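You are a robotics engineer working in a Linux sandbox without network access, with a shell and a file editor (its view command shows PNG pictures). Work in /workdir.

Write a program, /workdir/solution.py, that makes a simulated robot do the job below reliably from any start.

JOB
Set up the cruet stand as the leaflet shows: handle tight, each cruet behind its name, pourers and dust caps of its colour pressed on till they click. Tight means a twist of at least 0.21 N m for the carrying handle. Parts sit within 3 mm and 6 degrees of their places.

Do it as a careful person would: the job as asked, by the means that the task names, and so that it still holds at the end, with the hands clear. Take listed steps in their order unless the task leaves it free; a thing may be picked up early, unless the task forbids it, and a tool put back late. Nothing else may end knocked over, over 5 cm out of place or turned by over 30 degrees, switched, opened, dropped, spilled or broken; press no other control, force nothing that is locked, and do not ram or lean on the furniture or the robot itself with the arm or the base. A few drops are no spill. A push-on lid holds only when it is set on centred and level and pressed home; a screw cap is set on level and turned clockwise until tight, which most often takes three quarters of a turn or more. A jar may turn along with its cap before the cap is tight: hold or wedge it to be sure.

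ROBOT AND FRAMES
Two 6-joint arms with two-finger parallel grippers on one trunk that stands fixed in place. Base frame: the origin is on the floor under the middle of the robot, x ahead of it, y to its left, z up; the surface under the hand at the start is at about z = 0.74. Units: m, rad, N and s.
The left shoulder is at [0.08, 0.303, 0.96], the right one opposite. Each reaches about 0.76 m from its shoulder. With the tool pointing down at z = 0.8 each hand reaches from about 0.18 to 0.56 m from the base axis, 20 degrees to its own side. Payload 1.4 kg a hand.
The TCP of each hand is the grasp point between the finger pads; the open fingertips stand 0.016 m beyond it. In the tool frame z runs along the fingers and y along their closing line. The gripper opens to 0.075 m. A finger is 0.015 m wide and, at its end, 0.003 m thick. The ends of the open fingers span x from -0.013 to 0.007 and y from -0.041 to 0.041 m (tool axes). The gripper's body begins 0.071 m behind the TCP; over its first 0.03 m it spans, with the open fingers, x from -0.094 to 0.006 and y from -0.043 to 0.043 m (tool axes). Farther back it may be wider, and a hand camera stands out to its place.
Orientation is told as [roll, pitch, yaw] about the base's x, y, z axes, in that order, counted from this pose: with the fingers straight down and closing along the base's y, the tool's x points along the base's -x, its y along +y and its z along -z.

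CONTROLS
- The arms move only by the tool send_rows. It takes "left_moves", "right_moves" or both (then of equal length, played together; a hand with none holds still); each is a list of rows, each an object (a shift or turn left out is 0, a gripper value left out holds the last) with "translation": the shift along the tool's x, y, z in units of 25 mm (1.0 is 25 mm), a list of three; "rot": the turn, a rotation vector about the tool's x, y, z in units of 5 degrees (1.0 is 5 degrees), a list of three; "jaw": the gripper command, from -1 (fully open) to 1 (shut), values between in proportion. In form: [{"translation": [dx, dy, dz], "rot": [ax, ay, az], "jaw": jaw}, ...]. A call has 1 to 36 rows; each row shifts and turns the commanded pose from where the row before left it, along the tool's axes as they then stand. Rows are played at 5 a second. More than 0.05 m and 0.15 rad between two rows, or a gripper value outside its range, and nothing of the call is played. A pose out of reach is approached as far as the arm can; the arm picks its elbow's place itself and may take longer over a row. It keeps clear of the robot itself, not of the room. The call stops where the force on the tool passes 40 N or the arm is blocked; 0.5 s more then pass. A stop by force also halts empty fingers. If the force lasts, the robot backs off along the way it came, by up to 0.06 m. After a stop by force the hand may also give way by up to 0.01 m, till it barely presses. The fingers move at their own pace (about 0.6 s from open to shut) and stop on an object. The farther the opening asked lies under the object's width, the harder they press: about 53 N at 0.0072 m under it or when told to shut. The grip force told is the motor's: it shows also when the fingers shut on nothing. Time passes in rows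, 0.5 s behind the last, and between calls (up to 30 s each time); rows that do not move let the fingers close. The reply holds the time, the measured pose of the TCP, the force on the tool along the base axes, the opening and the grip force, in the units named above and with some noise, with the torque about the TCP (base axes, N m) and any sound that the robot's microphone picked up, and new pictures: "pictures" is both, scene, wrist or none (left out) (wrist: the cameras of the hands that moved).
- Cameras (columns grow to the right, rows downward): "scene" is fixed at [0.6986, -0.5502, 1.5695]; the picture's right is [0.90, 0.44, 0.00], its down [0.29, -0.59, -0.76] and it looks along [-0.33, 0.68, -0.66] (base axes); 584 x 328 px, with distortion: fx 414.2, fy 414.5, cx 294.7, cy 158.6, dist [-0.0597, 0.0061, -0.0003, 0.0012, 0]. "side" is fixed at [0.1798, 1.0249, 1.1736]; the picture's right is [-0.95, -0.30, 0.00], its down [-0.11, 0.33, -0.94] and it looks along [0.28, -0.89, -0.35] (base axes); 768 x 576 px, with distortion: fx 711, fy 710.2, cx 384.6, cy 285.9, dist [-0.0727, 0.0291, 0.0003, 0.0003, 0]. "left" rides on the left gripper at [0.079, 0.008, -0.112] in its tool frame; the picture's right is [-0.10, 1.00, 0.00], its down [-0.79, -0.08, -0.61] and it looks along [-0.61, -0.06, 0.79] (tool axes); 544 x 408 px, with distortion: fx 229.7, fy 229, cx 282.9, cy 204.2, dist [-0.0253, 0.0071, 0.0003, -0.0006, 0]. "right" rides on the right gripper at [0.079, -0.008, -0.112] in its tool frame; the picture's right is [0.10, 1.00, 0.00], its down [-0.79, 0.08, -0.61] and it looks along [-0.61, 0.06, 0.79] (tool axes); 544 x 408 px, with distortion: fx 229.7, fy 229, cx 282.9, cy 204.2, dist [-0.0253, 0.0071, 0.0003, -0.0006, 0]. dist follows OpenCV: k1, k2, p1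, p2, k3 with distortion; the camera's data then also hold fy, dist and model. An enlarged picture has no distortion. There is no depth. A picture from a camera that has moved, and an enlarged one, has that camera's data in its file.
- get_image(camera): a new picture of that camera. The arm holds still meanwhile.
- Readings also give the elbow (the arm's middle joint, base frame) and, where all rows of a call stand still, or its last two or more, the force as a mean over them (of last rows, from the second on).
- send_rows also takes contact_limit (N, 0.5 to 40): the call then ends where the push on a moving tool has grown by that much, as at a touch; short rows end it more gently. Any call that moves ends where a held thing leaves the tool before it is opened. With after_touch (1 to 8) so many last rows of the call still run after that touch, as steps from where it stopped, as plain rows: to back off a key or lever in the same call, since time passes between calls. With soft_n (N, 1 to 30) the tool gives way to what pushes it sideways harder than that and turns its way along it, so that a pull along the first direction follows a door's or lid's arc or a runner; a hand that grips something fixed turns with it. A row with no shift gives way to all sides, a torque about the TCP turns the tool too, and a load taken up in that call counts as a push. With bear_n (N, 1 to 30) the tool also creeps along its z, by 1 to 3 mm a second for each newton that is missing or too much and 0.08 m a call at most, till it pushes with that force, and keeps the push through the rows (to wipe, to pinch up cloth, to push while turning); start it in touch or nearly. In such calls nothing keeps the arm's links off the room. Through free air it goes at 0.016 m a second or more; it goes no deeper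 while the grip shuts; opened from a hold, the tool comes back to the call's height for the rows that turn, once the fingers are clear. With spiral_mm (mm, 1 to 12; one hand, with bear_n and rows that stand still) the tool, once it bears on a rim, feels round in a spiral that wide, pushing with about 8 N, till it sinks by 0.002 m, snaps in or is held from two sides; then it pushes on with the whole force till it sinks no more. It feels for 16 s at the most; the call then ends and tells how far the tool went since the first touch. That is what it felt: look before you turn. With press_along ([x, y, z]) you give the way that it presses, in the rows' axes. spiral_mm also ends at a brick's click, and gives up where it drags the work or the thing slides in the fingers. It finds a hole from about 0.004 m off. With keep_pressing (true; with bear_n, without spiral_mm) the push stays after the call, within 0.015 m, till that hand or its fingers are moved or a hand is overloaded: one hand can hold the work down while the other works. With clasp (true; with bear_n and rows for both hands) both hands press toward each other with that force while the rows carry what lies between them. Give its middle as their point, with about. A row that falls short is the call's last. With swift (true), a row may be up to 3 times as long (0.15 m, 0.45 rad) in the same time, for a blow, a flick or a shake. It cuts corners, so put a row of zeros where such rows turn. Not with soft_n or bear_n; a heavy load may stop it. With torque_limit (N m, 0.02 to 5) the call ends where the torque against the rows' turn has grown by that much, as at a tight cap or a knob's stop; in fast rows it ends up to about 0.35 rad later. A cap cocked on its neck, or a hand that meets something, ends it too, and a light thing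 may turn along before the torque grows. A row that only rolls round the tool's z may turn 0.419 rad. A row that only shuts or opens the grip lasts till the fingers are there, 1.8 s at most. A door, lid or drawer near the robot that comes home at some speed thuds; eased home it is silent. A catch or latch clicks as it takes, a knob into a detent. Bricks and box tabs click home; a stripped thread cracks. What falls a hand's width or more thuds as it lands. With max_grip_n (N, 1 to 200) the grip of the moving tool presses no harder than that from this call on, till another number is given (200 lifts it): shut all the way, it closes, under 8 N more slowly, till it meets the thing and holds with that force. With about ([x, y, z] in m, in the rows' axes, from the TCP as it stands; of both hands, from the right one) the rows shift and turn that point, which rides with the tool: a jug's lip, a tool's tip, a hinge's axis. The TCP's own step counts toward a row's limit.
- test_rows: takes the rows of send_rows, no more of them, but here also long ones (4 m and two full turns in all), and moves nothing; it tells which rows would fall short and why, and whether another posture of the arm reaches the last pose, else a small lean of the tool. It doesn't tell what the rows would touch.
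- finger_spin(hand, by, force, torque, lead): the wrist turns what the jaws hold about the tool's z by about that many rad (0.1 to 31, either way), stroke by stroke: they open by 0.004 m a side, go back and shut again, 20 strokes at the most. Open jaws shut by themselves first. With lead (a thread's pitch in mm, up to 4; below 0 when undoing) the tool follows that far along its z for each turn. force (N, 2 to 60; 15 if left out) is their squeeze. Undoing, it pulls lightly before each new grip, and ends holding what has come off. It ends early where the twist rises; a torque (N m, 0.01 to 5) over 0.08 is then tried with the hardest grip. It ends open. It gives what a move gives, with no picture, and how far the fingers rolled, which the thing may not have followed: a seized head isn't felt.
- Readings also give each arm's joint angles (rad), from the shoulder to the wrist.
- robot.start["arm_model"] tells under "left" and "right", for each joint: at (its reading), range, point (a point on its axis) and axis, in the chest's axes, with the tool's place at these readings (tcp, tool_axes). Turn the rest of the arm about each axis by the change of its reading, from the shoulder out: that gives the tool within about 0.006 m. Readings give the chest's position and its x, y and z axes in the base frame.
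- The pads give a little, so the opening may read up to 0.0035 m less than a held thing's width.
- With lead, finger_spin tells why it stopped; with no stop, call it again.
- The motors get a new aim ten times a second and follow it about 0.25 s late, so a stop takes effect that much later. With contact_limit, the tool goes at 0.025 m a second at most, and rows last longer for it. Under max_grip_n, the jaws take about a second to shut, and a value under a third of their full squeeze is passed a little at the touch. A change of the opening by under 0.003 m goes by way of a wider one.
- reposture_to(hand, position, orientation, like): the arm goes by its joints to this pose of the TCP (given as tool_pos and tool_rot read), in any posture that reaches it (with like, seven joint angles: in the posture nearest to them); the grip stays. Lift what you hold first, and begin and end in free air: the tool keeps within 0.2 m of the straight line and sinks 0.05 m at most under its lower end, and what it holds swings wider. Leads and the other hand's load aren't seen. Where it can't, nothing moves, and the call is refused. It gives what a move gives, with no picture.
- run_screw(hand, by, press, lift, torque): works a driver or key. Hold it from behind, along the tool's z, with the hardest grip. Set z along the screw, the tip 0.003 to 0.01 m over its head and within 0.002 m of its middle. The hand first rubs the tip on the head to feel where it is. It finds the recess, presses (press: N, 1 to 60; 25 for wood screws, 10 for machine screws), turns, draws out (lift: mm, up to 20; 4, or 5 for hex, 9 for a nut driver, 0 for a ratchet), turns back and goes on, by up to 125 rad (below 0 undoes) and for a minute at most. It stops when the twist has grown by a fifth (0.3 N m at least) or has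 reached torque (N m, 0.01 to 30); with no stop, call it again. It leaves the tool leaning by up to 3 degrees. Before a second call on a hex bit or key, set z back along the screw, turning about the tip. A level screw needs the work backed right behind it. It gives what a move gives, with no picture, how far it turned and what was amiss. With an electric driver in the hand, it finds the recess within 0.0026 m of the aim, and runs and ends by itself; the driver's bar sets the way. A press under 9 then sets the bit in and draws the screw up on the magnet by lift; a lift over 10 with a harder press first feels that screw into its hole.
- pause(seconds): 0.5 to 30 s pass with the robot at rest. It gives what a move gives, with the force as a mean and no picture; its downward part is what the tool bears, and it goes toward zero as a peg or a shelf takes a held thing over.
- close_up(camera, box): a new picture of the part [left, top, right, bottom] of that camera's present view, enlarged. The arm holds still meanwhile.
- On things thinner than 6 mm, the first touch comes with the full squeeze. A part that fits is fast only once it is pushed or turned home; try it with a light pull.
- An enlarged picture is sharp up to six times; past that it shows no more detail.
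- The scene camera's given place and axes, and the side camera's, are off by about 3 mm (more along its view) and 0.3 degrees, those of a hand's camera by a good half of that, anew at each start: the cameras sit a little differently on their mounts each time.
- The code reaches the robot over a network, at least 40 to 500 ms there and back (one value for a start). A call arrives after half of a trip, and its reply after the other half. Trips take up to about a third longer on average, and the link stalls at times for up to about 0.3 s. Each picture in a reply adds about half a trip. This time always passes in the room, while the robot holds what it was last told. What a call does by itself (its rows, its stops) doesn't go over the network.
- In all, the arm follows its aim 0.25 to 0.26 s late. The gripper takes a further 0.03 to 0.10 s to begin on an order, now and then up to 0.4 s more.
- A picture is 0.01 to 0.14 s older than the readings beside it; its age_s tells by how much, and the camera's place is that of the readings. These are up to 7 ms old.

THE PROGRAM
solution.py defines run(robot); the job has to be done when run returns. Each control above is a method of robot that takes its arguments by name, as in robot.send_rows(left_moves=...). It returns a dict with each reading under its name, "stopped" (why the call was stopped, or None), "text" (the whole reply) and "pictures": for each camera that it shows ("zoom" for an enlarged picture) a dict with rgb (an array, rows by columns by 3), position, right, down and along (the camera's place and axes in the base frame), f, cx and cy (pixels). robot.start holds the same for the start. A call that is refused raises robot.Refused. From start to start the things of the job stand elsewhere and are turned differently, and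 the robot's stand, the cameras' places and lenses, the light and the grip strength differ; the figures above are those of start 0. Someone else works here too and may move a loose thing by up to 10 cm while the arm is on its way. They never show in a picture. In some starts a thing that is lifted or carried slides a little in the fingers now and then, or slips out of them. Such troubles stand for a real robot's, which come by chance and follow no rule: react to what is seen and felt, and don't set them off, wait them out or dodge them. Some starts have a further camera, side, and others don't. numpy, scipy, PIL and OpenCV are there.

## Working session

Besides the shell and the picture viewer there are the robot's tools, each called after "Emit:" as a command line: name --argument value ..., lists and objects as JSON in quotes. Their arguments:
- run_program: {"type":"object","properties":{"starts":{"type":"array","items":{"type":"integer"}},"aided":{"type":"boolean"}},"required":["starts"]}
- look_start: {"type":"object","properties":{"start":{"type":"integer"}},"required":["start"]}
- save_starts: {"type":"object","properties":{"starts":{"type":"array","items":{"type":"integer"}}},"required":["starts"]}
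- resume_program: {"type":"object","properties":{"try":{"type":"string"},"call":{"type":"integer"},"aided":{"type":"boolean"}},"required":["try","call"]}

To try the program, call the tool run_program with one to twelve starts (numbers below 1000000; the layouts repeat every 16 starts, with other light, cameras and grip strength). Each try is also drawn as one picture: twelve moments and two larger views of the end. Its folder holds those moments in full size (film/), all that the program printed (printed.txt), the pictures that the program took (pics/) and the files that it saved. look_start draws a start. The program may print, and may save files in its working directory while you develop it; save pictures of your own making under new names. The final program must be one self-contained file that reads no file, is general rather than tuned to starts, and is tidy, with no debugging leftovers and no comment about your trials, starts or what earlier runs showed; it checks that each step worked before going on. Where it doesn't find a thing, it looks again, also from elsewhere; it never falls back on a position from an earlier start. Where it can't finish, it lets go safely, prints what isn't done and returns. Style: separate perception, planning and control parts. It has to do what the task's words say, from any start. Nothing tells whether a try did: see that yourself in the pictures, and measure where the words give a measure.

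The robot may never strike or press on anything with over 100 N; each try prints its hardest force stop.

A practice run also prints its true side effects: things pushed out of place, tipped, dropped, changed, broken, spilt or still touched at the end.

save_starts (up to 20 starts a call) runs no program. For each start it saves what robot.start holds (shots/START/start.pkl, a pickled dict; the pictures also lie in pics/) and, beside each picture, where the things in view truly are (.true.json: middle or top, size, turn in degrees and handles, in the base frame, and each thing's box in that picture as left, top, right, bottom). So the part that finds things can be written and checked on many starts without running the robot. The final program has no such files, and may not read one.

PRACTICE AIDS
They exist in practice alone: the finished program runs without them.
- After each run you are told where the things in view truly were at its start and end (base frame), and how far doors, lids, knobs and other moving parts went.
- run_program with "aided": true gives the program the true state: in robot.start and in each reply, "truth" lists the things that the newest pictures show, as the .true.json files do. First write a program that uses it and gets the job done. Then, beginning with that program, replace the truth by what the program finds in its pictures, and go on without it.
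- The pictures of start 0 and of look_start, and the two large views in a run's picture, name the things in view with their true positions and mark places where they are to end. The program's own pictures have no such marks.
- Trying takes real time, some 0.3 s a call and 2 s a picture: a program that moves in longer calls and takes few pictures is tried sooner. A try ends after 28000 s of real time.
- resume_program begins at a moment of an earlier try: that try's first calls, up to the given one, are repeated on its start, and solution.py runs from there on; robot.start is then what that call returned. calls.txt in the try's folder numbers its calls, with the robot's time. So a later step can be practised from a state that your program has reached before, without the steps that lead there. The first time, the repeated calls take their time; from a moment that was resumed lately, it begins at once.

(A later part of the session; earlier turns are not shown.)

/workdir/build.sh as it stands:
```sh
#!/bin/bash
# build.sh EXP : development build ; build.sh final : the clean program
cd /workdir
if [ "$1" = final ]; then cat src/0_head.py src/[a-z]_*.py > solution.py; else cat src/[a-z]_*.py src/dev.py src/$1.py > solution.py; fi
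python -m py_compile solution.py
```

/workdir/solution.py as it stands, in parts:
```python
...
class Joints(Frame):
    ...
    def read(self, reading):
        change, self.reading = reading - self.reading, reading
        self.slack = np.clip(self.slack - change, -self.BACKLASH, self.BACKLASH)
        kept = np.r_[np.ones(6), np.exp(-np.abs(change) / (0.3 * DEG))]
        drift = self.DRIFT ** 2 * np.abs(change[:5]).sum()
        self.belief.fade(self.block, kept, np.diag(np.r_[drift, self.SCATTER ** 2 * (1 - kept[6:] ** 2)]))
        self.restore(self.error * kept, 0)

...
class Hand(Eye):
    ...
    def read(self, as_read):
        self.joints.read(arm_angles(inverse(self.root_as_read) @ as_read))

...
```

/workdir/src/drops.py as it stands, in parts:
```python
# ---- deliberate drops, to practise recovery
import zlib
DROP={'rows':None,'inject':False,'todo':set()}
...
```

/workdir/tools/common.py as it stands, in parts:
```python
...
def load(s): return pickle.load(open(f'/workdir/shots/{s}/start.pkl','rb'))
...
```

Emit:
run_program --starts '[48,49,50,51,52,53,54,55,56,57,58,63]' --aided true

```text
start 48: the program crashed; ended at 0 s after 0 calls; force stops 0; side effects: none; picture: runs/015_start48/film.png
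truly, at the start (base frame, m): marble base middle [0.461, 0.498, 0.787], turned 145.0 degrees; walnut guard middle [0.45, 0.211, 0.746], turned -122.0 degrees; oil cruet middle [0.56, 0.168, 0.804], turned -105.0 degrees; vinegar cruet middle [0.463, 0.348, 0.804], turned -157.0 degrees; carrying handle middle [0.502, -0.039, 0.806], turned -124.0 degrees; green pourer middle [0.535, 0.011, 0.783], turned -124.0 degrees; green dust cap middle [0.381, -0.004, 0.751], turned -64.0 degrees; red pourer middle [0.568, 0.06, 0.783], turned -124.0 degrees; red dust cap middle [0.301, -0.086, 0.751], turned -112.0 degrees; peg block middle [0.534, 0.01, 0.754], turned -124.0 degrees
truly, at the end (base frame, m): marble base middle [0.461, 0.498, 0.787], turned 145.0 degrees; walnut guard middle [0.45, 0.211, 0.746], turned -122.0 degrees; oil cruet middle [0.56, 0.168, 0.804], turned -105.0 degrees; vinegar cruet middle [0.463, 0.348, 0.804], turned -157.0 degrees; carrying handle middle [0.502, -0.039, 0.806], turned -124.0 degrees; green pourer middle [0.535, 0.011, 0.783], turned -124.0 degrees; green dust cap middle [0.381, -0.004, 0.751], turned -64.0 degrees; red pourer middle [0.568, 0.06, 0.783], turned -124.0 degrees; red dust cap middle [0.301, -0.086, 0.751], turned -112.0 degrees; peg block middle [0.534, 0.01, 0.754], turned -124.0 degrees
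Traceback (most recent call last):
  File "solution.py", line 2310, in run
    try: main(RB)
         ~~~~^^^^
  File "solution.py", line 2434, in main
    final_run(rb)
    ^^^^^^^^^
NameError: name 'final_run' is not defined

start 49: the program crashed; ended at 0 s after 0 calls; force stops 0; side effects: none; picture: runs/015_start49/film.png
truly, at the start (base frame, m): marble base middle [0.399, 0.166, 0.787], turned 47.0 degrees; walnut guard middle [0.376, -0.017, 0.746], turned -168.0 degrees; oil cruet middle [0.557, 0.09, 0.804], turned -79.0 degrees; vinegar cruet middle [0.569, 0.206, 0.804], turned -50.0 degrees; carrying handle middle [0.507, -0.267, 0.806], turned -115.0 degrees; green pourer middle [0.533, -0.212, 0.783], turned -115.0 degrees; green dust cap middle [0.42, -0.142, 0.751], turned -15.0 degrees; red pourer middle [0.557, -0.16, 0.783], turned -115.0 degrees; red dust cap middle [0.386, -0.222, 0.751], turned -103.0 degrees; peg block middle [0.532, -0.214, 0.754], turned -115.0 degrees; long dark slat middle [0.325, -0.548, 0.749], turned -90.0 degrees
truly, at the end (base frame, m): marble base middle [0.399, 0.166, 0.787], turned 47.0 degrees; walnut guard middle [0.376, -0.017, 0.746], turned -168.0 degrees; oil cruet middle [0.557, 0.09, 0.804], turned -79.0 degrees; vinegar cruet middle [0.569, 0.206, 0.804], turned -50.0 degrees; carrying handle middle [0.507, -0.267, 0.806], turned -115.0 degrees; green pourer middle [0.533, -0.212, 0.783], turned -115.0 degrees; green dust cap middle [0.42, -0.142, 0.751], turned -15.0 degrees; red pourer middle [0.557, -0.16, 0.783], turned -115.0 degrees; red dust cap middle [0.386, -0.222, 0.751], turned -103.0 degrees; peg block middle [0.532, -0.214, 0.754], turned -115.0 degrees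; long dark slat middle [0.325, -0.548, 0.749], turned -90.0 degrees
Traceback (most recent call last):
  File "solution.py", line 2310, in run
    try: main(RB)
         ~~~~^^^^
  File "solution.py", line 2434, in main
    final_run(rb)
    ^^^^^^^^^
NameError: name 'final_run' is not defined

start 50: the program crashed; ended at 0 s after 0 calls; force stops 0; side effects: none; picture: runs/015_start50/film.png
truly, at the start (base frame, m): marble base middle [0.4, 0.064, 0.787], turned -90.0 degrees; walnut guard middle [0.28, 0.22, 0.746], turned -173.0 degrees; oil cruet middle [0.478, 0.227, 0.804], turned -35.0 degrees; vinegar cruet middle [0.289, 0.3, 0.804], turned 173.0 degrees; carrying handle middle [0.451, -0.207, 0.806], turned -93.0 degrees; green pourer middle [0.455, -0.148, 0.783], turned -93.0 degrees; green dust cap middle [0.306, 0.008, 0.751], turned -60.0 degrees; red pourer middle [0.458, -0.09, 0.783], turned -93.0 degrees; red dust cap middle [0.303, -0.106, 0.751], turned -87.0 degrees; long dark slat middle [0.275, -0.498, 0.749], turned -90.0 degrees; green name slat middle [0.33, -0.498, 0.749], turned -90.0 degrees; long dark slat middle [0.385, -0.498, 0.749], turned -90.0 degrees; long dark slat middle [0.44, -0.498, 0.749], turned -90.0 degrees; long pale slat middle [0.495, -0.498, 0.749], turned -90.0 degrees; floor board middle [0.275, -0.723, 0.747], turned -90.0 degrees; floor board middle [0.337, -0.723, 0.747], turned -90.0 degrees
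truly, at the end (base frame, m): marble base middle [0.4, 0.064, 0.787], turned -90.0 degrees; walnut guard middle [0.28, 0.22, 0.746], turned -173.0 degrees; oil cruet middle [0.478, 0.227, 0.804], turned -35.0 degrees; vinegar cruet middle [0.289, 0.3, 0.804], turned 173.0 degrees; carrying handle middle [0.451, -0.207, 0.806], turned -93.0 degrees; green pourer middle [0.455, -0.148, 0.783], turned -93.0 degrees; green dust cap middle [0.306, 0.008, 0.751], turned -60.0 degrees; red pourer middle [0.458, -0.09, 0.783], turned -93.0 degrees; red dust cap middle [0.303, -0.106, 0.751], turned -87.0 degrees; long dark slat middle [0.275, -0.498, 0.749], turned -90.0 degrees; green name slat middle [0.33, -0.498, 0.749], turned -90.0 degrees; long dark slat middle [0.385, -0.498, 0.749], turned -90.0 degrees; long dark slat middle [0.44, -0.498, 0.749], turned -90.0 degrees; long pale slat middle [0.495, -0.498, 0.749], turned -90.0 degrees; floor board middle [0.275, -0.723, 0.747], turned -90.0 degrees; floor board middle [0.337, -0.723, 0.747], turned -90.0 degrees
Traceback (most recent call last):
  File "solution.py", line 2310, in run
    try: main(RB)
         ~~~~^^^^
  File "solution.py", line 2434, in main
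    final_run(rb)
    ^^^^^^^^^
NameError: name 'final_run' is not defined

start 51: the program crashed; ended at 0 s after 0 calls; force stops 0; side effects: none; picture: runs/015_start51/film.png
truly, at the start (base frame, m): marble base middle [0.492, 0.035, 0.787], turned 84.0 degrees; walnut guard middle [0.367, 0.075, 0.746], turned 75.0 degrees; oil cruet middle [0.658, 0.215, 0.804], turned 160.0 degrees; vinegar cruet middle [0.567, 0.243, 0.804], turned -116.0 degrees; carrying handle middle [0.529, -0.28, 0.806], turned -101.0 degrees; green pourer middle [0.54, -0.221, 0.783], turned -101.0 degrees; green dust cap middle [0.432, -0.083, 0.751], turned -87.0 degrees; red pourer middle [0.55, -0.164, 0.783], turned -101.0 degrees; red dust cap middle [0.345, -0.215, 0.751], turned -130.0 degrees; peg block middle [0.539, -0.223, 0.754], turned -101.0 degrees; leaflet middle [0.717, -0.096, 0.873], turned -92.0 degrees; long dark slat middle [0.325, -0.548, 0.749], turned -90.0 degrees; green name slat middle [0.38, -0.548, 0.749], turned -90.0 degrees; long dark slat middle [0.435, -0.548, 0.749], turned -90.0 degrees; long dark slat middle [0.49, -0.548, 0.749], turned -90.0 degrees
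truly, at the end (base frame, m): marble base middle [0.492, 0.035, 0.787], turned 84.0 degrees; walnut guard middle [0.367, 0.075, 0.746], turned 75.0 degrees; oil cruet middle [0.658, 0.215, 0.804], turned 160.0 degrees; vinegar cruet middle [0.567, 0.243, 0.804], turned -116.0 degrees; carrying handle middle [0.529, -0.28, 0.806], turned -101.0 degrees; green pourer middle [0.54, -0.221, 0.783], turned -101.0 degrees; green dust cap middle [0.432, -0.083, 0.751], turned -87.0 degrees; red pourer middle [0.55, -0.164, 0.783], turned -101.0 degrees; red dust cap middle [0.345, -0.215, 0.751], turned -130.0 degrees; peg block middle [0.539, -0.223, 0.754], turned -101.0 degrees; leaflet middle [0.717, -0.096, 0.873], turned -92.0 degrees; long dark slat middle [0.325, -0.548, 0.749], turned -90.0 degrees; green name slat middle [0.38, -0.548, 0.749], turned -90.0 degrees; long dark slat middle [0.435, -0.548, 0.749], turned -90.0 degrees; long dark slat middle [0.49, -0.548, 0.749], turned -90.0 degrees
Traceback (most recent call last):
  File "solution.py", line 2310, in run
    try: main(RB)
         ~~~~^^^^
  File "solution.py", line 2434, in main
    final_run(rb)
    ^^^^^^^^^
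NameError: name 'final_run' is not defined

start 52: the program crashed; ended at 0 s after 0 calls; force stops 0; side effects: none; picture: runs/015_start52/film.png
truly, at the start (base frame, m): marble base middle [0.269, 0.062, 0.787], turned 169.0 degrees; walnut guard middle [0.238, -0.159, 0.746], turned 65.0 degrees; oil cruet middle [0.436, 0.039, 0.804], turned -7.0 degrees; vinegar cruet middle [0.43, 0.157, 0.804], turned -85.0 degrees; carrying handle middle [0.42, -0.293, 0.806], turned -109.0 degrees; green pourer middle [0.439, -0.236, 0.783], turned -109.0 degrees; green dust cap middle [0.338, -0.06, 0.751], turned -118.0 degrees; red pourer middle [0.458, -0.181, 0.783], turned -109.0 degrees; red dust cap middle [0.329, -0.225, 0.751], turned -121.0 degrees; peg block middle [0.438, -0.238, 0.754], turned -109.0 degrees; long dark slat middle [0.335, -0.548, 0.749], turned -90.0 degrees; green name slat middle [0.28, -0.548, 0.749], turned -90.0 degrees; leaflet middle [0.611, 0.14, 0.873], turned -87.0 degrees; long dark slat middle [0.39, -0.548, 0.749], turned -90.0 degrees; long dark slat middle [0.225, -0.548, 0.749], turned -90.0 degrees; long pale slat middle [0.445, -0.548, 0.749], turned -90.0 degrees
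truly, at the end (base frame, m): marble base middle [0.269, 0.062, 0.787], turned 169.0 degrees; walnut guard middle [0.238, -0.159, 0.746], turned 65.0 degrees; oil cruet middle [0.436, 0.039, 0.804], turned -7.0 degrees; vinegar cruet middle [0.43, 0.157, 0.804], turned -85.0 degrees; carrying handle middle [0.42, -0.293, 0.806], turned -109.0 degrees; green pourer middle [0.439, -0.236, 0.783], turned -109.0 degrees; green dust cap middle [0.338, -0.06, 0.751], turned -118.0 degrees; red pourer middle [0.458, -0.181, 0.783], turned -109.0 degrees; red dust cap middle [0.329, -0.225, 0.751], turned -121.0 degrees; peg block middle [0.438, -0.238, 0.754], turned -109.0 degrees; long dark slat middle [0.335, -0.548, 0.749], turned -90.0 degrees; green name slat middle [0.28, -0.548, 0.749], turned -90.0 degrees; leaflet middle [0.611, 0.14, 0.873], turned -87.0 degrees; long dark slat middle [0.39, -0.548, 0.749], turned -90.0 degrees; long dark slat middle [0.225, -0.548, 0.749], turned -90.0 degrees; long pale slat middle [0.445, -0.548, 0.749], turned -90.0 degrees
Traceback (most recent call last):
  File "solution.py", line 2310, in run
    try: main(RB)
         ~~~~^^^^
  File "solution.py", line 2434, in main
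    final_run(rb)
    ^^^^^^^^^
NameError: name 'final_run' is not defined

start 53: the program crashed; ended at 0 s after 0 calls; force stops 0; side effects: none; picture: runs/015_start53/film.png
truly, at the start (base frame, m): marble base middle [0.406, -0.073, 0.787], turned 91.0 degrees; walnut guard middle [0.42, 0.242, 0.746], turned -66.0 degrees; oil cruet middle [0.544, 0.213, 0.804], turned 168.0 degrees; vinegar cruet middle [0.538, 0.334, 0.804], turned 161.0 degrees; carrying handle middle [0.579, -0.288, 0.806], turned -80.0 degrees; green pourer middle [0.569, -0.229, 0.783], turned -80.0 degrees; green dust cap middle [0.483, -0.155, 0.751], turned 79.0 degrees; red pourer middle [0.559, -0.172, 0.783], turned -80.0 degrees; red dust cap middle [0.547, -0.078, 0.751], turned 128.0 degrees; peg block middle [0.569, -0.231, 0.754], turned -80.0 degrees; long dark slat middle [0.375, -0.548, 0.749], turned -90.0 degrees; green name slat middle [0.43, -0.548, 0.749], turned -90.0 degrees; long dark slat middle [0.485, -0.548, 0.749], turned -90.0 degrees; long dark slat middle [0.54, -0.548, 0.749], turned -90.0 degrees
truly, at the end (base frame, m): marble base middle [0.406, -0.073, 0.787], turned 91.0 degrees; walnut guard middle [0.42, 0.242, 0.746], turned -66.0 degrees; oil cruet middle [0.544, 0.213, 0.804], turned 168.0 degrees; vinegar cruet middle [0.538, 0.334, 0.804], turned 161.0 degrees; carrying handle middle [0.579, -0.288, 0.806], turned -80.0 degrees; green pourer middle [0.569, -0.229, 0.783], turned -80.0 degrees; green dust cap middle [0.483, -0.155, 0.751], turned 79.0 degrees; red pourer middle [0.559, -0.172, 0.783], turned -80.0 degrees; red dust cap middle [0.547, -0.078, 0.751], turned 128.0 degrees; peg block middle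 [0.569, -0.231, 0.754], turned -80.0 degrees; long dark slat middle [0.375, -0.548, 0.749], turned -90.0 degrees; green name slat middle [0.43, -0.548, 0.749], turned -90.0 degrees; long dark slat middle [0.485, -0.548, 0.749], turned -90.0 degrees; long dark slat middle [0.54, -0.548, 0.749], turned -90.0 degrees
Traceback (most recent call last):
  File "solution.py", line 2310, in run
    try: main(RB)
         ~~~~^^^^
  File "solution.py", line 2434, in main
    final_run(rb)
    ^^^^^^^^^
NameError: name 'final_run' is not defined

start 54: the program crashed; ended at 0 s after 0 calls; force stops 0; side effects: none; picture: runs/015_start54/film.png
truly, at the start (base frame, m): marble base middle [0.407, 0.118, 0.787], turned -84.0 degrees; walnut guard middle [0.275, 0.263, 0.746], turned -86.0 degrees; oil cruet middle [0.464, 0.301, 0.804], turned -49.0 degrees; vinegar cruet middle [0.402, 0.389, 0.804], turned -53.0 degrees; carrying handle middle [0.431, -0.182, 0.806], turned -108.0 degrees; green pourer middle [0.45, -0.125, 0.783], turned -108.0 degrees; green dust cap middle [0.264, -0.051, 0.751], turned -60.0 degrees; red pourer middle [0.467, -0.07, 0.783], turned -108.0 degrees; red dust cap middle [0.233, 0.001, 0.751], turned -67.0 degrees; green name slat middle [0.28, -0.448, 0.749], turned -90.0 degrees; long dark slat middle [0.335, -0.448, 0.749], turned -90.0 degrees; long dark slat middle [0.225, -0.448, 0.749], turned -90.0 degrees; long dark slat middle [0.39, -0.448, 0.749], turned -90.0 degrees; long pale slat middle [0.445, -0.448, 0.749], turned -90.0 degrees; long dark slat middle [0.5, -0.448, 0.749], turned -90.0 degrees; floor board middle [0.287, -0.673, 0.747], turned -90.0 degrees
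truly, at the end (base frame, m): marble base middle [0.407, 0.118, 0.787], turned -84.0 degrees; walnut guard middle [0.275, 0.263, 0.746], turned -86.0 degrees; oil cruet middle [0.464, 0.301, 0.804], turned -49.0 degrees; vinegar cruet middle [0.402, 0.389, 0.804], turned -53.0 degrees; carrying handle middle [0.431, -0.182, 0.806], turned -108.0 degrees; green pourer middle [0.45, -0.125, 0.783], turned -108.0 degrees; green dust cap middle [0.264, -0.051, 0.751], turned -60.0 degrees; red pourer middle [0.467, -0.07, 0.783], turned -108.0 degrees; red dust cap middle [0.233, 0.001, 0.751], turned -67.0 degrees; green name slat middle [0.28, -0.448, 0.749], turned -90.0 degrees; long dark slat middle [0.335, -0.448, 0.749], turned -90.0 degrees; long dark slat middle [0.225, -0.448, 0.749], turned -90.0 degrees; long dark slat middle [0.39, -0.448, 0.749], turned -90.0 degrees; long pale slat middle [0.445, -0.448, 0.749], turned -90.0 degrees; long dark slat middle [0.5, -0.448, 0.749], turned -90.0 degrees; floor board middle [0.287, -0.673, 0.747], turned -90.0 degrees
Traceback (most recent call last):
  File "solution.py", line 2310, in run
    try: main(RB)
         ~~~~^^^^
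  File "solution.py", line 2434, in main
    final_run(rb)
    ^^^^^^^^^
NameError: name 'final_run' is not defined

start 55: the program crashed; ended at 0 s after 0 calls; force stops 0; side effects: none; picture: runs/015_start55/film.png
truly, at the start (base frame, m): marble base middle [0.442, 0.072, 0.787], turned -18.0 degrees; walnut guard middle [0.283, 0.021, 0.746], turned 99.0 degrees; oil cruet middle [0.474, 0.234, 0.804], turned -123.0 degrees; vinegar cruet middle [0.55, 0.295, 0.804], turned 109.0 degrees; carrying handle middle [0.465, -0.195, 0.806], turned -105.0 degrees; green pourer middle [0.481, -0.137, 0.783], turned -105.0 degrees; green dust cap middle [0.355, -0.086, 0.751], turned -81.0 degrees; red pourer middle [0.496, -0.081, 0.783], turned -105.0 degrees; red dust cap middle [0.308, -0.164, 0.751], turned -129.0 degrees; long dark slat middle [0.275, -0.498, 0.749], turned -90.0 degrees; green name slat middle [0.33, -0.498, 0.749], turned -90.0 degrees; long dark slat middle [0.385, -0.498, 0.749], turned -90.0 degrees; long dark slat middle [0.44, -0.498, 0.749], turned -90.0 degrees; long pale slat middle [0.495, -0.498, 0.749], turned -90.0 degrees; floor board middle [0.275, -0.723, 0.747], turned -90.0 degrees; floor board middle [0.337, -0.723, 0.747], turned -90.0 degrees
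truly, at the end (base frame, m): marble base middle [0.442, 0.072, 0.787], turned -18.0 degrees; walnut guard middle [0.283, 0.021, 0.746], turned 99.0 degrees; oil cruet middle [0.474, 0.234, 0.804], turned -123.0 degrees; vinegar cruet middle [0.55, 0.295, 0.804], turned 109.0 degrees; carrying handle middle [0.465, -0.195, 0.806], turned -105.0 degrees; green pourer middle [0.481, -0.137, 0.783], turned -105.0 degrees; green dust cap middle [0.355, -0.086, 0.751], turned -81.0 degrees; red pourer middle [0.496, -0.081, 0.783], turned -105.0 degrees; red dust cap middle [0.308, -0.164, 0.751], turned -129.0 degrees; long dark slat middle [0.275, -0.498, 0.749], turned -90.0 degrees; green name slat middle [0.33, -0.498, 0.749], turned -90.0 degrees; long dark slat middle [0.385, -0.498, 0.749], turned -90.0 degrees; long dark slat middle [0.44, -0.498, 0.749], turned -90.0 degrees; long pale slat middle [0.495, -0.498, 0.749], turned -90.0 degrees; floor board middle [0.275, -0.723, 0.747], turned -90.0 degrees; floor board middle [0.337, -0.723, 0.747], turned -90.0 degrees
Traceback (most recent call last):
  File "solution.py", line 2310, in run
    try: main(RB)
         ~~~~^^^^
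  File "solution.py", line 2434, in main
    final_run(rb)
    ^^^^^^^^^
NameError: name 'final_run' is not defined

start 56: the program crashed; ended at 0 s after 0 calls; force stops 0; side effects: none; picture: runs/015_start56/film.png
truly, at the start (base frame, m): marble base middle [0.299, 0.046, 0.787], turned -82.0 degrees; walnut guard middle [0.286, 0.307, 0.746], turned -69.0 degrees; oil cruet middle [0.439, 0.262, 0.804], turned -167.0 degrees; vinegar cruet middle [0.512, 0.377, 0.804], turned -122.0 degrees; carrying handle middle [0.44, -0.114, 0.806], turned -91.0 degrees; green pourer middle [0.441, -0.054, 0.783], turned -91.0 degrees; green dust cap middle [0.33, -0.089, 0.751], turned -168.0 degrees; red pourer middle [0.442, 0.004, 0.783], turned -91.0 degrees; red dust cap middle [0.291, -0.149, 0.751], turned 104.0 degrees; peg block middle [0.441, -0.056, 0.754], turned -91.0 degrees; leaflet middle [0.6, 0.07, 0.873], turned -93.0 degrees; green name slat middle [0.28, -0.498, 0.749], turned -90.0 degrees; long dark slat middle [0.335, -0.498, 0.749], turned -90.0 degrees; long dark slat middle [0.225, -0.498, 0.749], turned -90.0 degrees; long dark slat middle [0.39, -0.498, 0.749], turned -90.0 degrees; long pale slat middle [0.445, -0.498, 0.749], turned -90.0 degrees
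truly, at the end (base frame, m): marble base middle [0.299, 0.046, 0.787], turned -82.0 degrees; walnut guard middle [0.286, 0.307, 0.746], turned -69.0 degrees; oil cruet middle [0.439, 0.262, 0.804], turned -167.0 degrees; vinegar cruet middle [0.512, 0.377, 0.804], turned -122.0 degrees; carrying handle middle [0.44, -0.114, 0.806], turned -91.0 degrees; green pourer middle [0.441, -0.054, 0.783], turned -91.0 degrees; green dust cap middle [0.33, -0.089, 0.751], turned -168.0 degrees; red pourer middle [0.442, 0.004, 0.783], turned -91.0 degrees; red dust cap middle [0.291, -0.149, 0.751], turned 104.0 degrees; peg block middle [0.441, -0.056, 0.754], turned -91.0 degrees; leaflet middle [0.6, 0.07, 0.873], turned -93.0 degrees; green name slat middle [0.28, -0.498, 0.749], turned -90.0 degrees; long dark slat middle [0.335, -0.498, 0.749], turned -90.0 degrees; long dark slat middle [0.225, -0.498, 0.749], turned -90.0 degrees; long dark slat middle [0.39, -0.498, 0.749], turned -90.0 degrees; long pale slat middle [0.445, -0.498, 0.749], turned -90.0 degrees
Traceback (most recent call last):
  File "solution.py", line 2310, in run
    try: main(RB)
         ~~~~^^^^
  File "solution.py", line 2434, in main
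    final_run(rb)
    ^^^^^^^^^
NameError: name 'final_run' is not defined

start 57: the program crashed; ended at 0 s after 0 calls; force stops 0; side effects: none; picture: runs/015_start57/film.png
truly, at the start (base frame, m): marble base middle [0.441, 0.074, 0.787], turned 120.0 degrees; walnut guard middle [0.299, 0.177, 0.746], turned 80.0 degrees; oil cruet middle [0.413, 0.256, 0.804], turned -18.0 degrees; vinegar cruet middle [0.402, 0.401, 0.804], turned -148.0 degrees; carrying handle middle [0.455, -0.212, 0.806], turned -85.0 degrees; green pourer middle [0.45, -0.152, 0.783], turned -85.0 degrees; green dust cap middle [0.337, -0.067, 0.751], turned -100.0 degrees; red pourer middle [0.445, -0.094, 0.783], turned -85.0 degrees; red dust cap middle [0.233, -0.058, 0.751], turned -29.0 degrees; peg block middle [0.45, -0.154, 0.754], turned -85.0 degrees; leaflet middle [0.66, 0.149, 0.873], turned -95.0 degrees; green name slat middle [0.33, -0.498, 0.749], turned -90.0 degrees; long dark slat middle [0.275, -0.498, 0.749], turned -90.0 degrees
truly, at the end (base frame, m): marble base middle [0.441, 0.074, 0.787], turned 120.0 degrees; walnut guard middle [0.299, 0.177, 0.746], turned 80.0 degrees; oil cruet middle [0.413, 0.256, 0.804], turned -18.0 degrees; vinegar cruet middle [0.402, 0.401, 0.804], turned -148.0 degrees; carrying handle middle [0.455, -0.212, 0.806], turned -85.0 degrees; green pourer middle [0.45, -0.152, 0.783], turned -85.0 degrees; green dust cap middle [0.337, -0.067, 0.751], turned -100.0 degrees; red pourer middle [0.445, -0.094, 0.783], turned -85.0 degrees; red dust cap middle [0.233, -0.058, 0.751], turned -29.0 degrees; peg block middle [0.45, -0.154, 0.754], turned -85.0 degrees; leaflet middle [0.66, 0.149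, 0.873], turned -95.0 degrees; green name slat middle [0.33, -0.498, 0.749], turned -90.0 degrees; long dark slat middle [0.275, -0.498, 0.749], turned -90.0 degrees
Traceback (most recent call last):
  File "solution.py", line 2310, in run
    try: main(RB)
         ~~~~^^^^
  File "solution.py", line 2434, in main
    final_run(rb)
    ^^^^^^^^^
NameError: name 'final_run' is not defined

start 58: the program crashed; ended at 0 s after 0 calls; force stops 0; side effects: none; picture: runs/015_start58/film.png
truly, at the start (base frame, m): marble base middle [0.462, 0.058, 0.787], turned 131.0 degrees; walnut guard middle [0.297, 0.221, 0.746], turned -89.0 degrees; oil cruet middle [0.424, 0.249, 0.804], turned -30.0 degrees; vinegar cruet middle [0.548, 0.351, 0.804], turned 78.0 degrees; carrying handle middle [0.441, -0.233, 0.806], turned -89.0 degrees; green pourer middle [0.439, -0.173, 0.783], turned -89.0 degrees; green dust cap middle [0.298, -0.045, 0.751], turned -43.0 degrees; red pourer middle [0.438, -0.115, 0.783], turned -89.0 degrees; red dust cap middle [0.497, -0.136, 0.751], turned -1.0 degrees; peg block middle [0.439, -0.175, 0.754], turned -89.0 degrees; leaflet middle [0.679, 0.088, 0.873], turned -90.0 degrees; long dark slat middle [0.275, -0.498, 0.749], turned -90.0 degrees; green name slat middle [0.33, -0.498, 0.749], turned -90.0 degrees; long dark slat middle [0.385, -0.498, 0.749], turned -90.0 degrees; long dark slat middle [0.44, -0.498, 0.749], turned -90.0 degrees
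truly, at the end (base frame, m): marble base middle [0.462, 0.058, 0.787], turned 131.0 degrees; walnut guard middle [0.297, 0.221, 0.746], turned -89.0 degrees; oil cruet middle [0.424, 0.249, 0.804], turned -30.0 degrees; vinegar cruet middle [0.548, 0.351, 0.804], turned 78.0 degrees; carrying handle middle [0.441, -0.233, 0.806], turned -89.0 degrees; green pourer middle [0.439, -0.173, 0.783], turned -89.0 degrees; green dust cap middle [0.298, -0.045, 0.751], turned -43.0 degrees; red pourer middle [0.438, -0.115, 0.783], turned -89.0 degrees; red dust cap middle [0.497, -0.136, 0.751], turned -1.0 degrees; peg block middle [0.439, -0.175, 0.754], turned -89.0 degrees; leaflet middle [0.679, 0.088, 0.873], turned -90.0 degrees; long dark slat middle [0.275, -0.498, 0.749], turned -90.0 degrees; green name slat middle [0.33, -0.498, 0.749], turned -90.0 degrees; long dark slat middle [0.385, -0.498, 0.749], turned -90.0 degrees; long dark slat middle [0.44, -0.498, 0.749], turned -90.0 degrees
Traceback (most recent call last):
  File "solution.py", line 2310, in run
    try: main(RB)
         ~~~~^^^^
  File "solution.py", line 2434, in main
    final_run(rb)
    ^^^^^^^^^
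NameError: name 'final_run' is not defined

start 63: the program crashed; ended at 0 s after 0 calls; force stops 0; side effects: none; picture: runs/015_start63/film.png
truly, at the start (base frame, m): marble base middle [0.512, 0.073, 0.787], turned 159.0 degrees; walnut guard middle [0.349, 0.009, 0.746], turned -91.0 degrees; oil cruet middle [0.512, 0.241, 0.804], turned -61.0 degrees; vinegar cruet middle [0.504, 0.312, 0.804], turned -94.0 degrees; carrying handle middle [0.539, -0.241, 0.806], turned -110.0 degrees; green pourer middle [0.559, -0.184, 0.783], turned -110.0 degrees; green dust cap middle [0.56, -0.029, 0.751], turned -128.0 degrees; red pourer middle [0.578, -0.129, 0.783], turned -110.0 degrees; red dust cap middle [0.472, -0.192, 0.751], turned -118.0 degrees; long dark slat middle [0.375, -0.498, 0.749], turned -90.0 degrees; green name slat middle [0.43, -0.498, 0.749], turned -90.0 degrees; long dark slat middle [0.485, -0.498, 0.749], turned -90.0 degrees; floor board middle [0.375, -0.723, 0.747], turned -90.0 degrees; long dark slat middle [0.54, -0.498, 0.749], turned -90.0 degrees; floor board middle [0.437, -0.723, 0.747], turned -90.0 degrees; long pale slat middle [0.595, -0.498, 0.749], turned -90.0 degrees
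truly, at the end (base frame, m): marble base middle [0.512, 0.073, 0.787], turned 159.0 degrees; walnut guard middle [0.349, 0.009, 0.746], turned -91.0 degrees; oil cruet middle [0.512, 0.241, 0.804], turned -61.0 degrees; vinegar cruet middle [0.504, 0.312, 0.804], turned -94.0 degrees; carrying handle middle [0.539, -0.241, 0.806], turned -110.0 degrees; green pourer middle [0.559, -0.184, 0.783], turned -110.0 degrees; green dust cap middle [0.56, -0.029, 0.751], turned -128.0 degrees; red pourer middle [0.578, -0.129, 0.783], turned -110.0 degrees; red dust cap middle [0.472, -0.192, 0.751], turned -118.0 degrees; long dark slat middle [0.375, -0.498, 0.749], turned -90.0 degrees; green name slat middle [0.43, -0.498, 0.749], turned -90.0 degrees; long dark slat middle [0.485, -0.498, 0.749], turned -90.0 degrees; floor board middle [0.375, -0.723, 0.747], turned -90.0 degrees; long dark slat middle [0.54, -0.498, 0.749], turned -90.0 degrees; floor board middle [0.437, -0.723, 0.747], turned -90.0 degrees; long pale slat middle [0.595, -0.498, 0.749], turned -90.0 degrees
Traceback (most recent call last):
  File "solution.py", line 2310, in run
    try: main(RB)
         ~~~~^^^^
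  File "solution.py", line 2434, in main
    final_run(rb)
    ^^^^^^^^^
NameError: name 'final_run' is not defined
```

```bash
cd /workdir; sed -i 's/^import zlib$/import zlib\nfinal_run=run/' src/drops.py; cat > tools/smoke.py <<'E'
# replays a logged run against solution.py, as far as the calls agree in kind; and checks for undefined names
import sys,pickle,runpy,os,ast,builtins,symtable
src=open('/workdir/solution.py').read(); top=symtable.symtable(src,'s','exec')
known={s.get_name() for s in top.get_symbols() if s.is_assigned() or s.is_imported() or s.is_namespace()}|set(dir(builtins))|{'DBG','RB','WORLD'}
def walk(t):
    for s in t.get_symbols():
        if s.is_global() and s.is_referenced() and s.get_name() not in known: print('UNDEFINED',s.get_name(),'in',t.get_name())
    for c in t.get_children(): walk(c)
walk(top)
L=pickle.load(open(f'/workdir/runs/{sys.argv[1] if len(sys.argv)>1 else "014_start39"}/log.pkl','rb')); N=int(sys.argv[2]) if len(sys.argv)>2 else 45
class Done(BaseException): pass
class R:
    start=L[0][2]; i=0
    class Refused(Exception): pass
    def __getattr__(s,n):
        def f(**k):
            R.i+=1
            if R.i>N or L[R.i][0]!=n: raise Done
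            return dict(L[R.i][2])
        return f
os.makedirs('/tmp/smoke',exist_ok=True); os.chdir('/tmp/smoke')
try: runpy.run_path('/workdir/solution.py')['run'](R())
except Done: print('replayed',R.i-1,'calls')
E
./build.sh drops; time python tools/smoke.py
```

```text
replayed 45 calls
real	0m27.358s
user	0m30.888s
sys	0m0.627s
```

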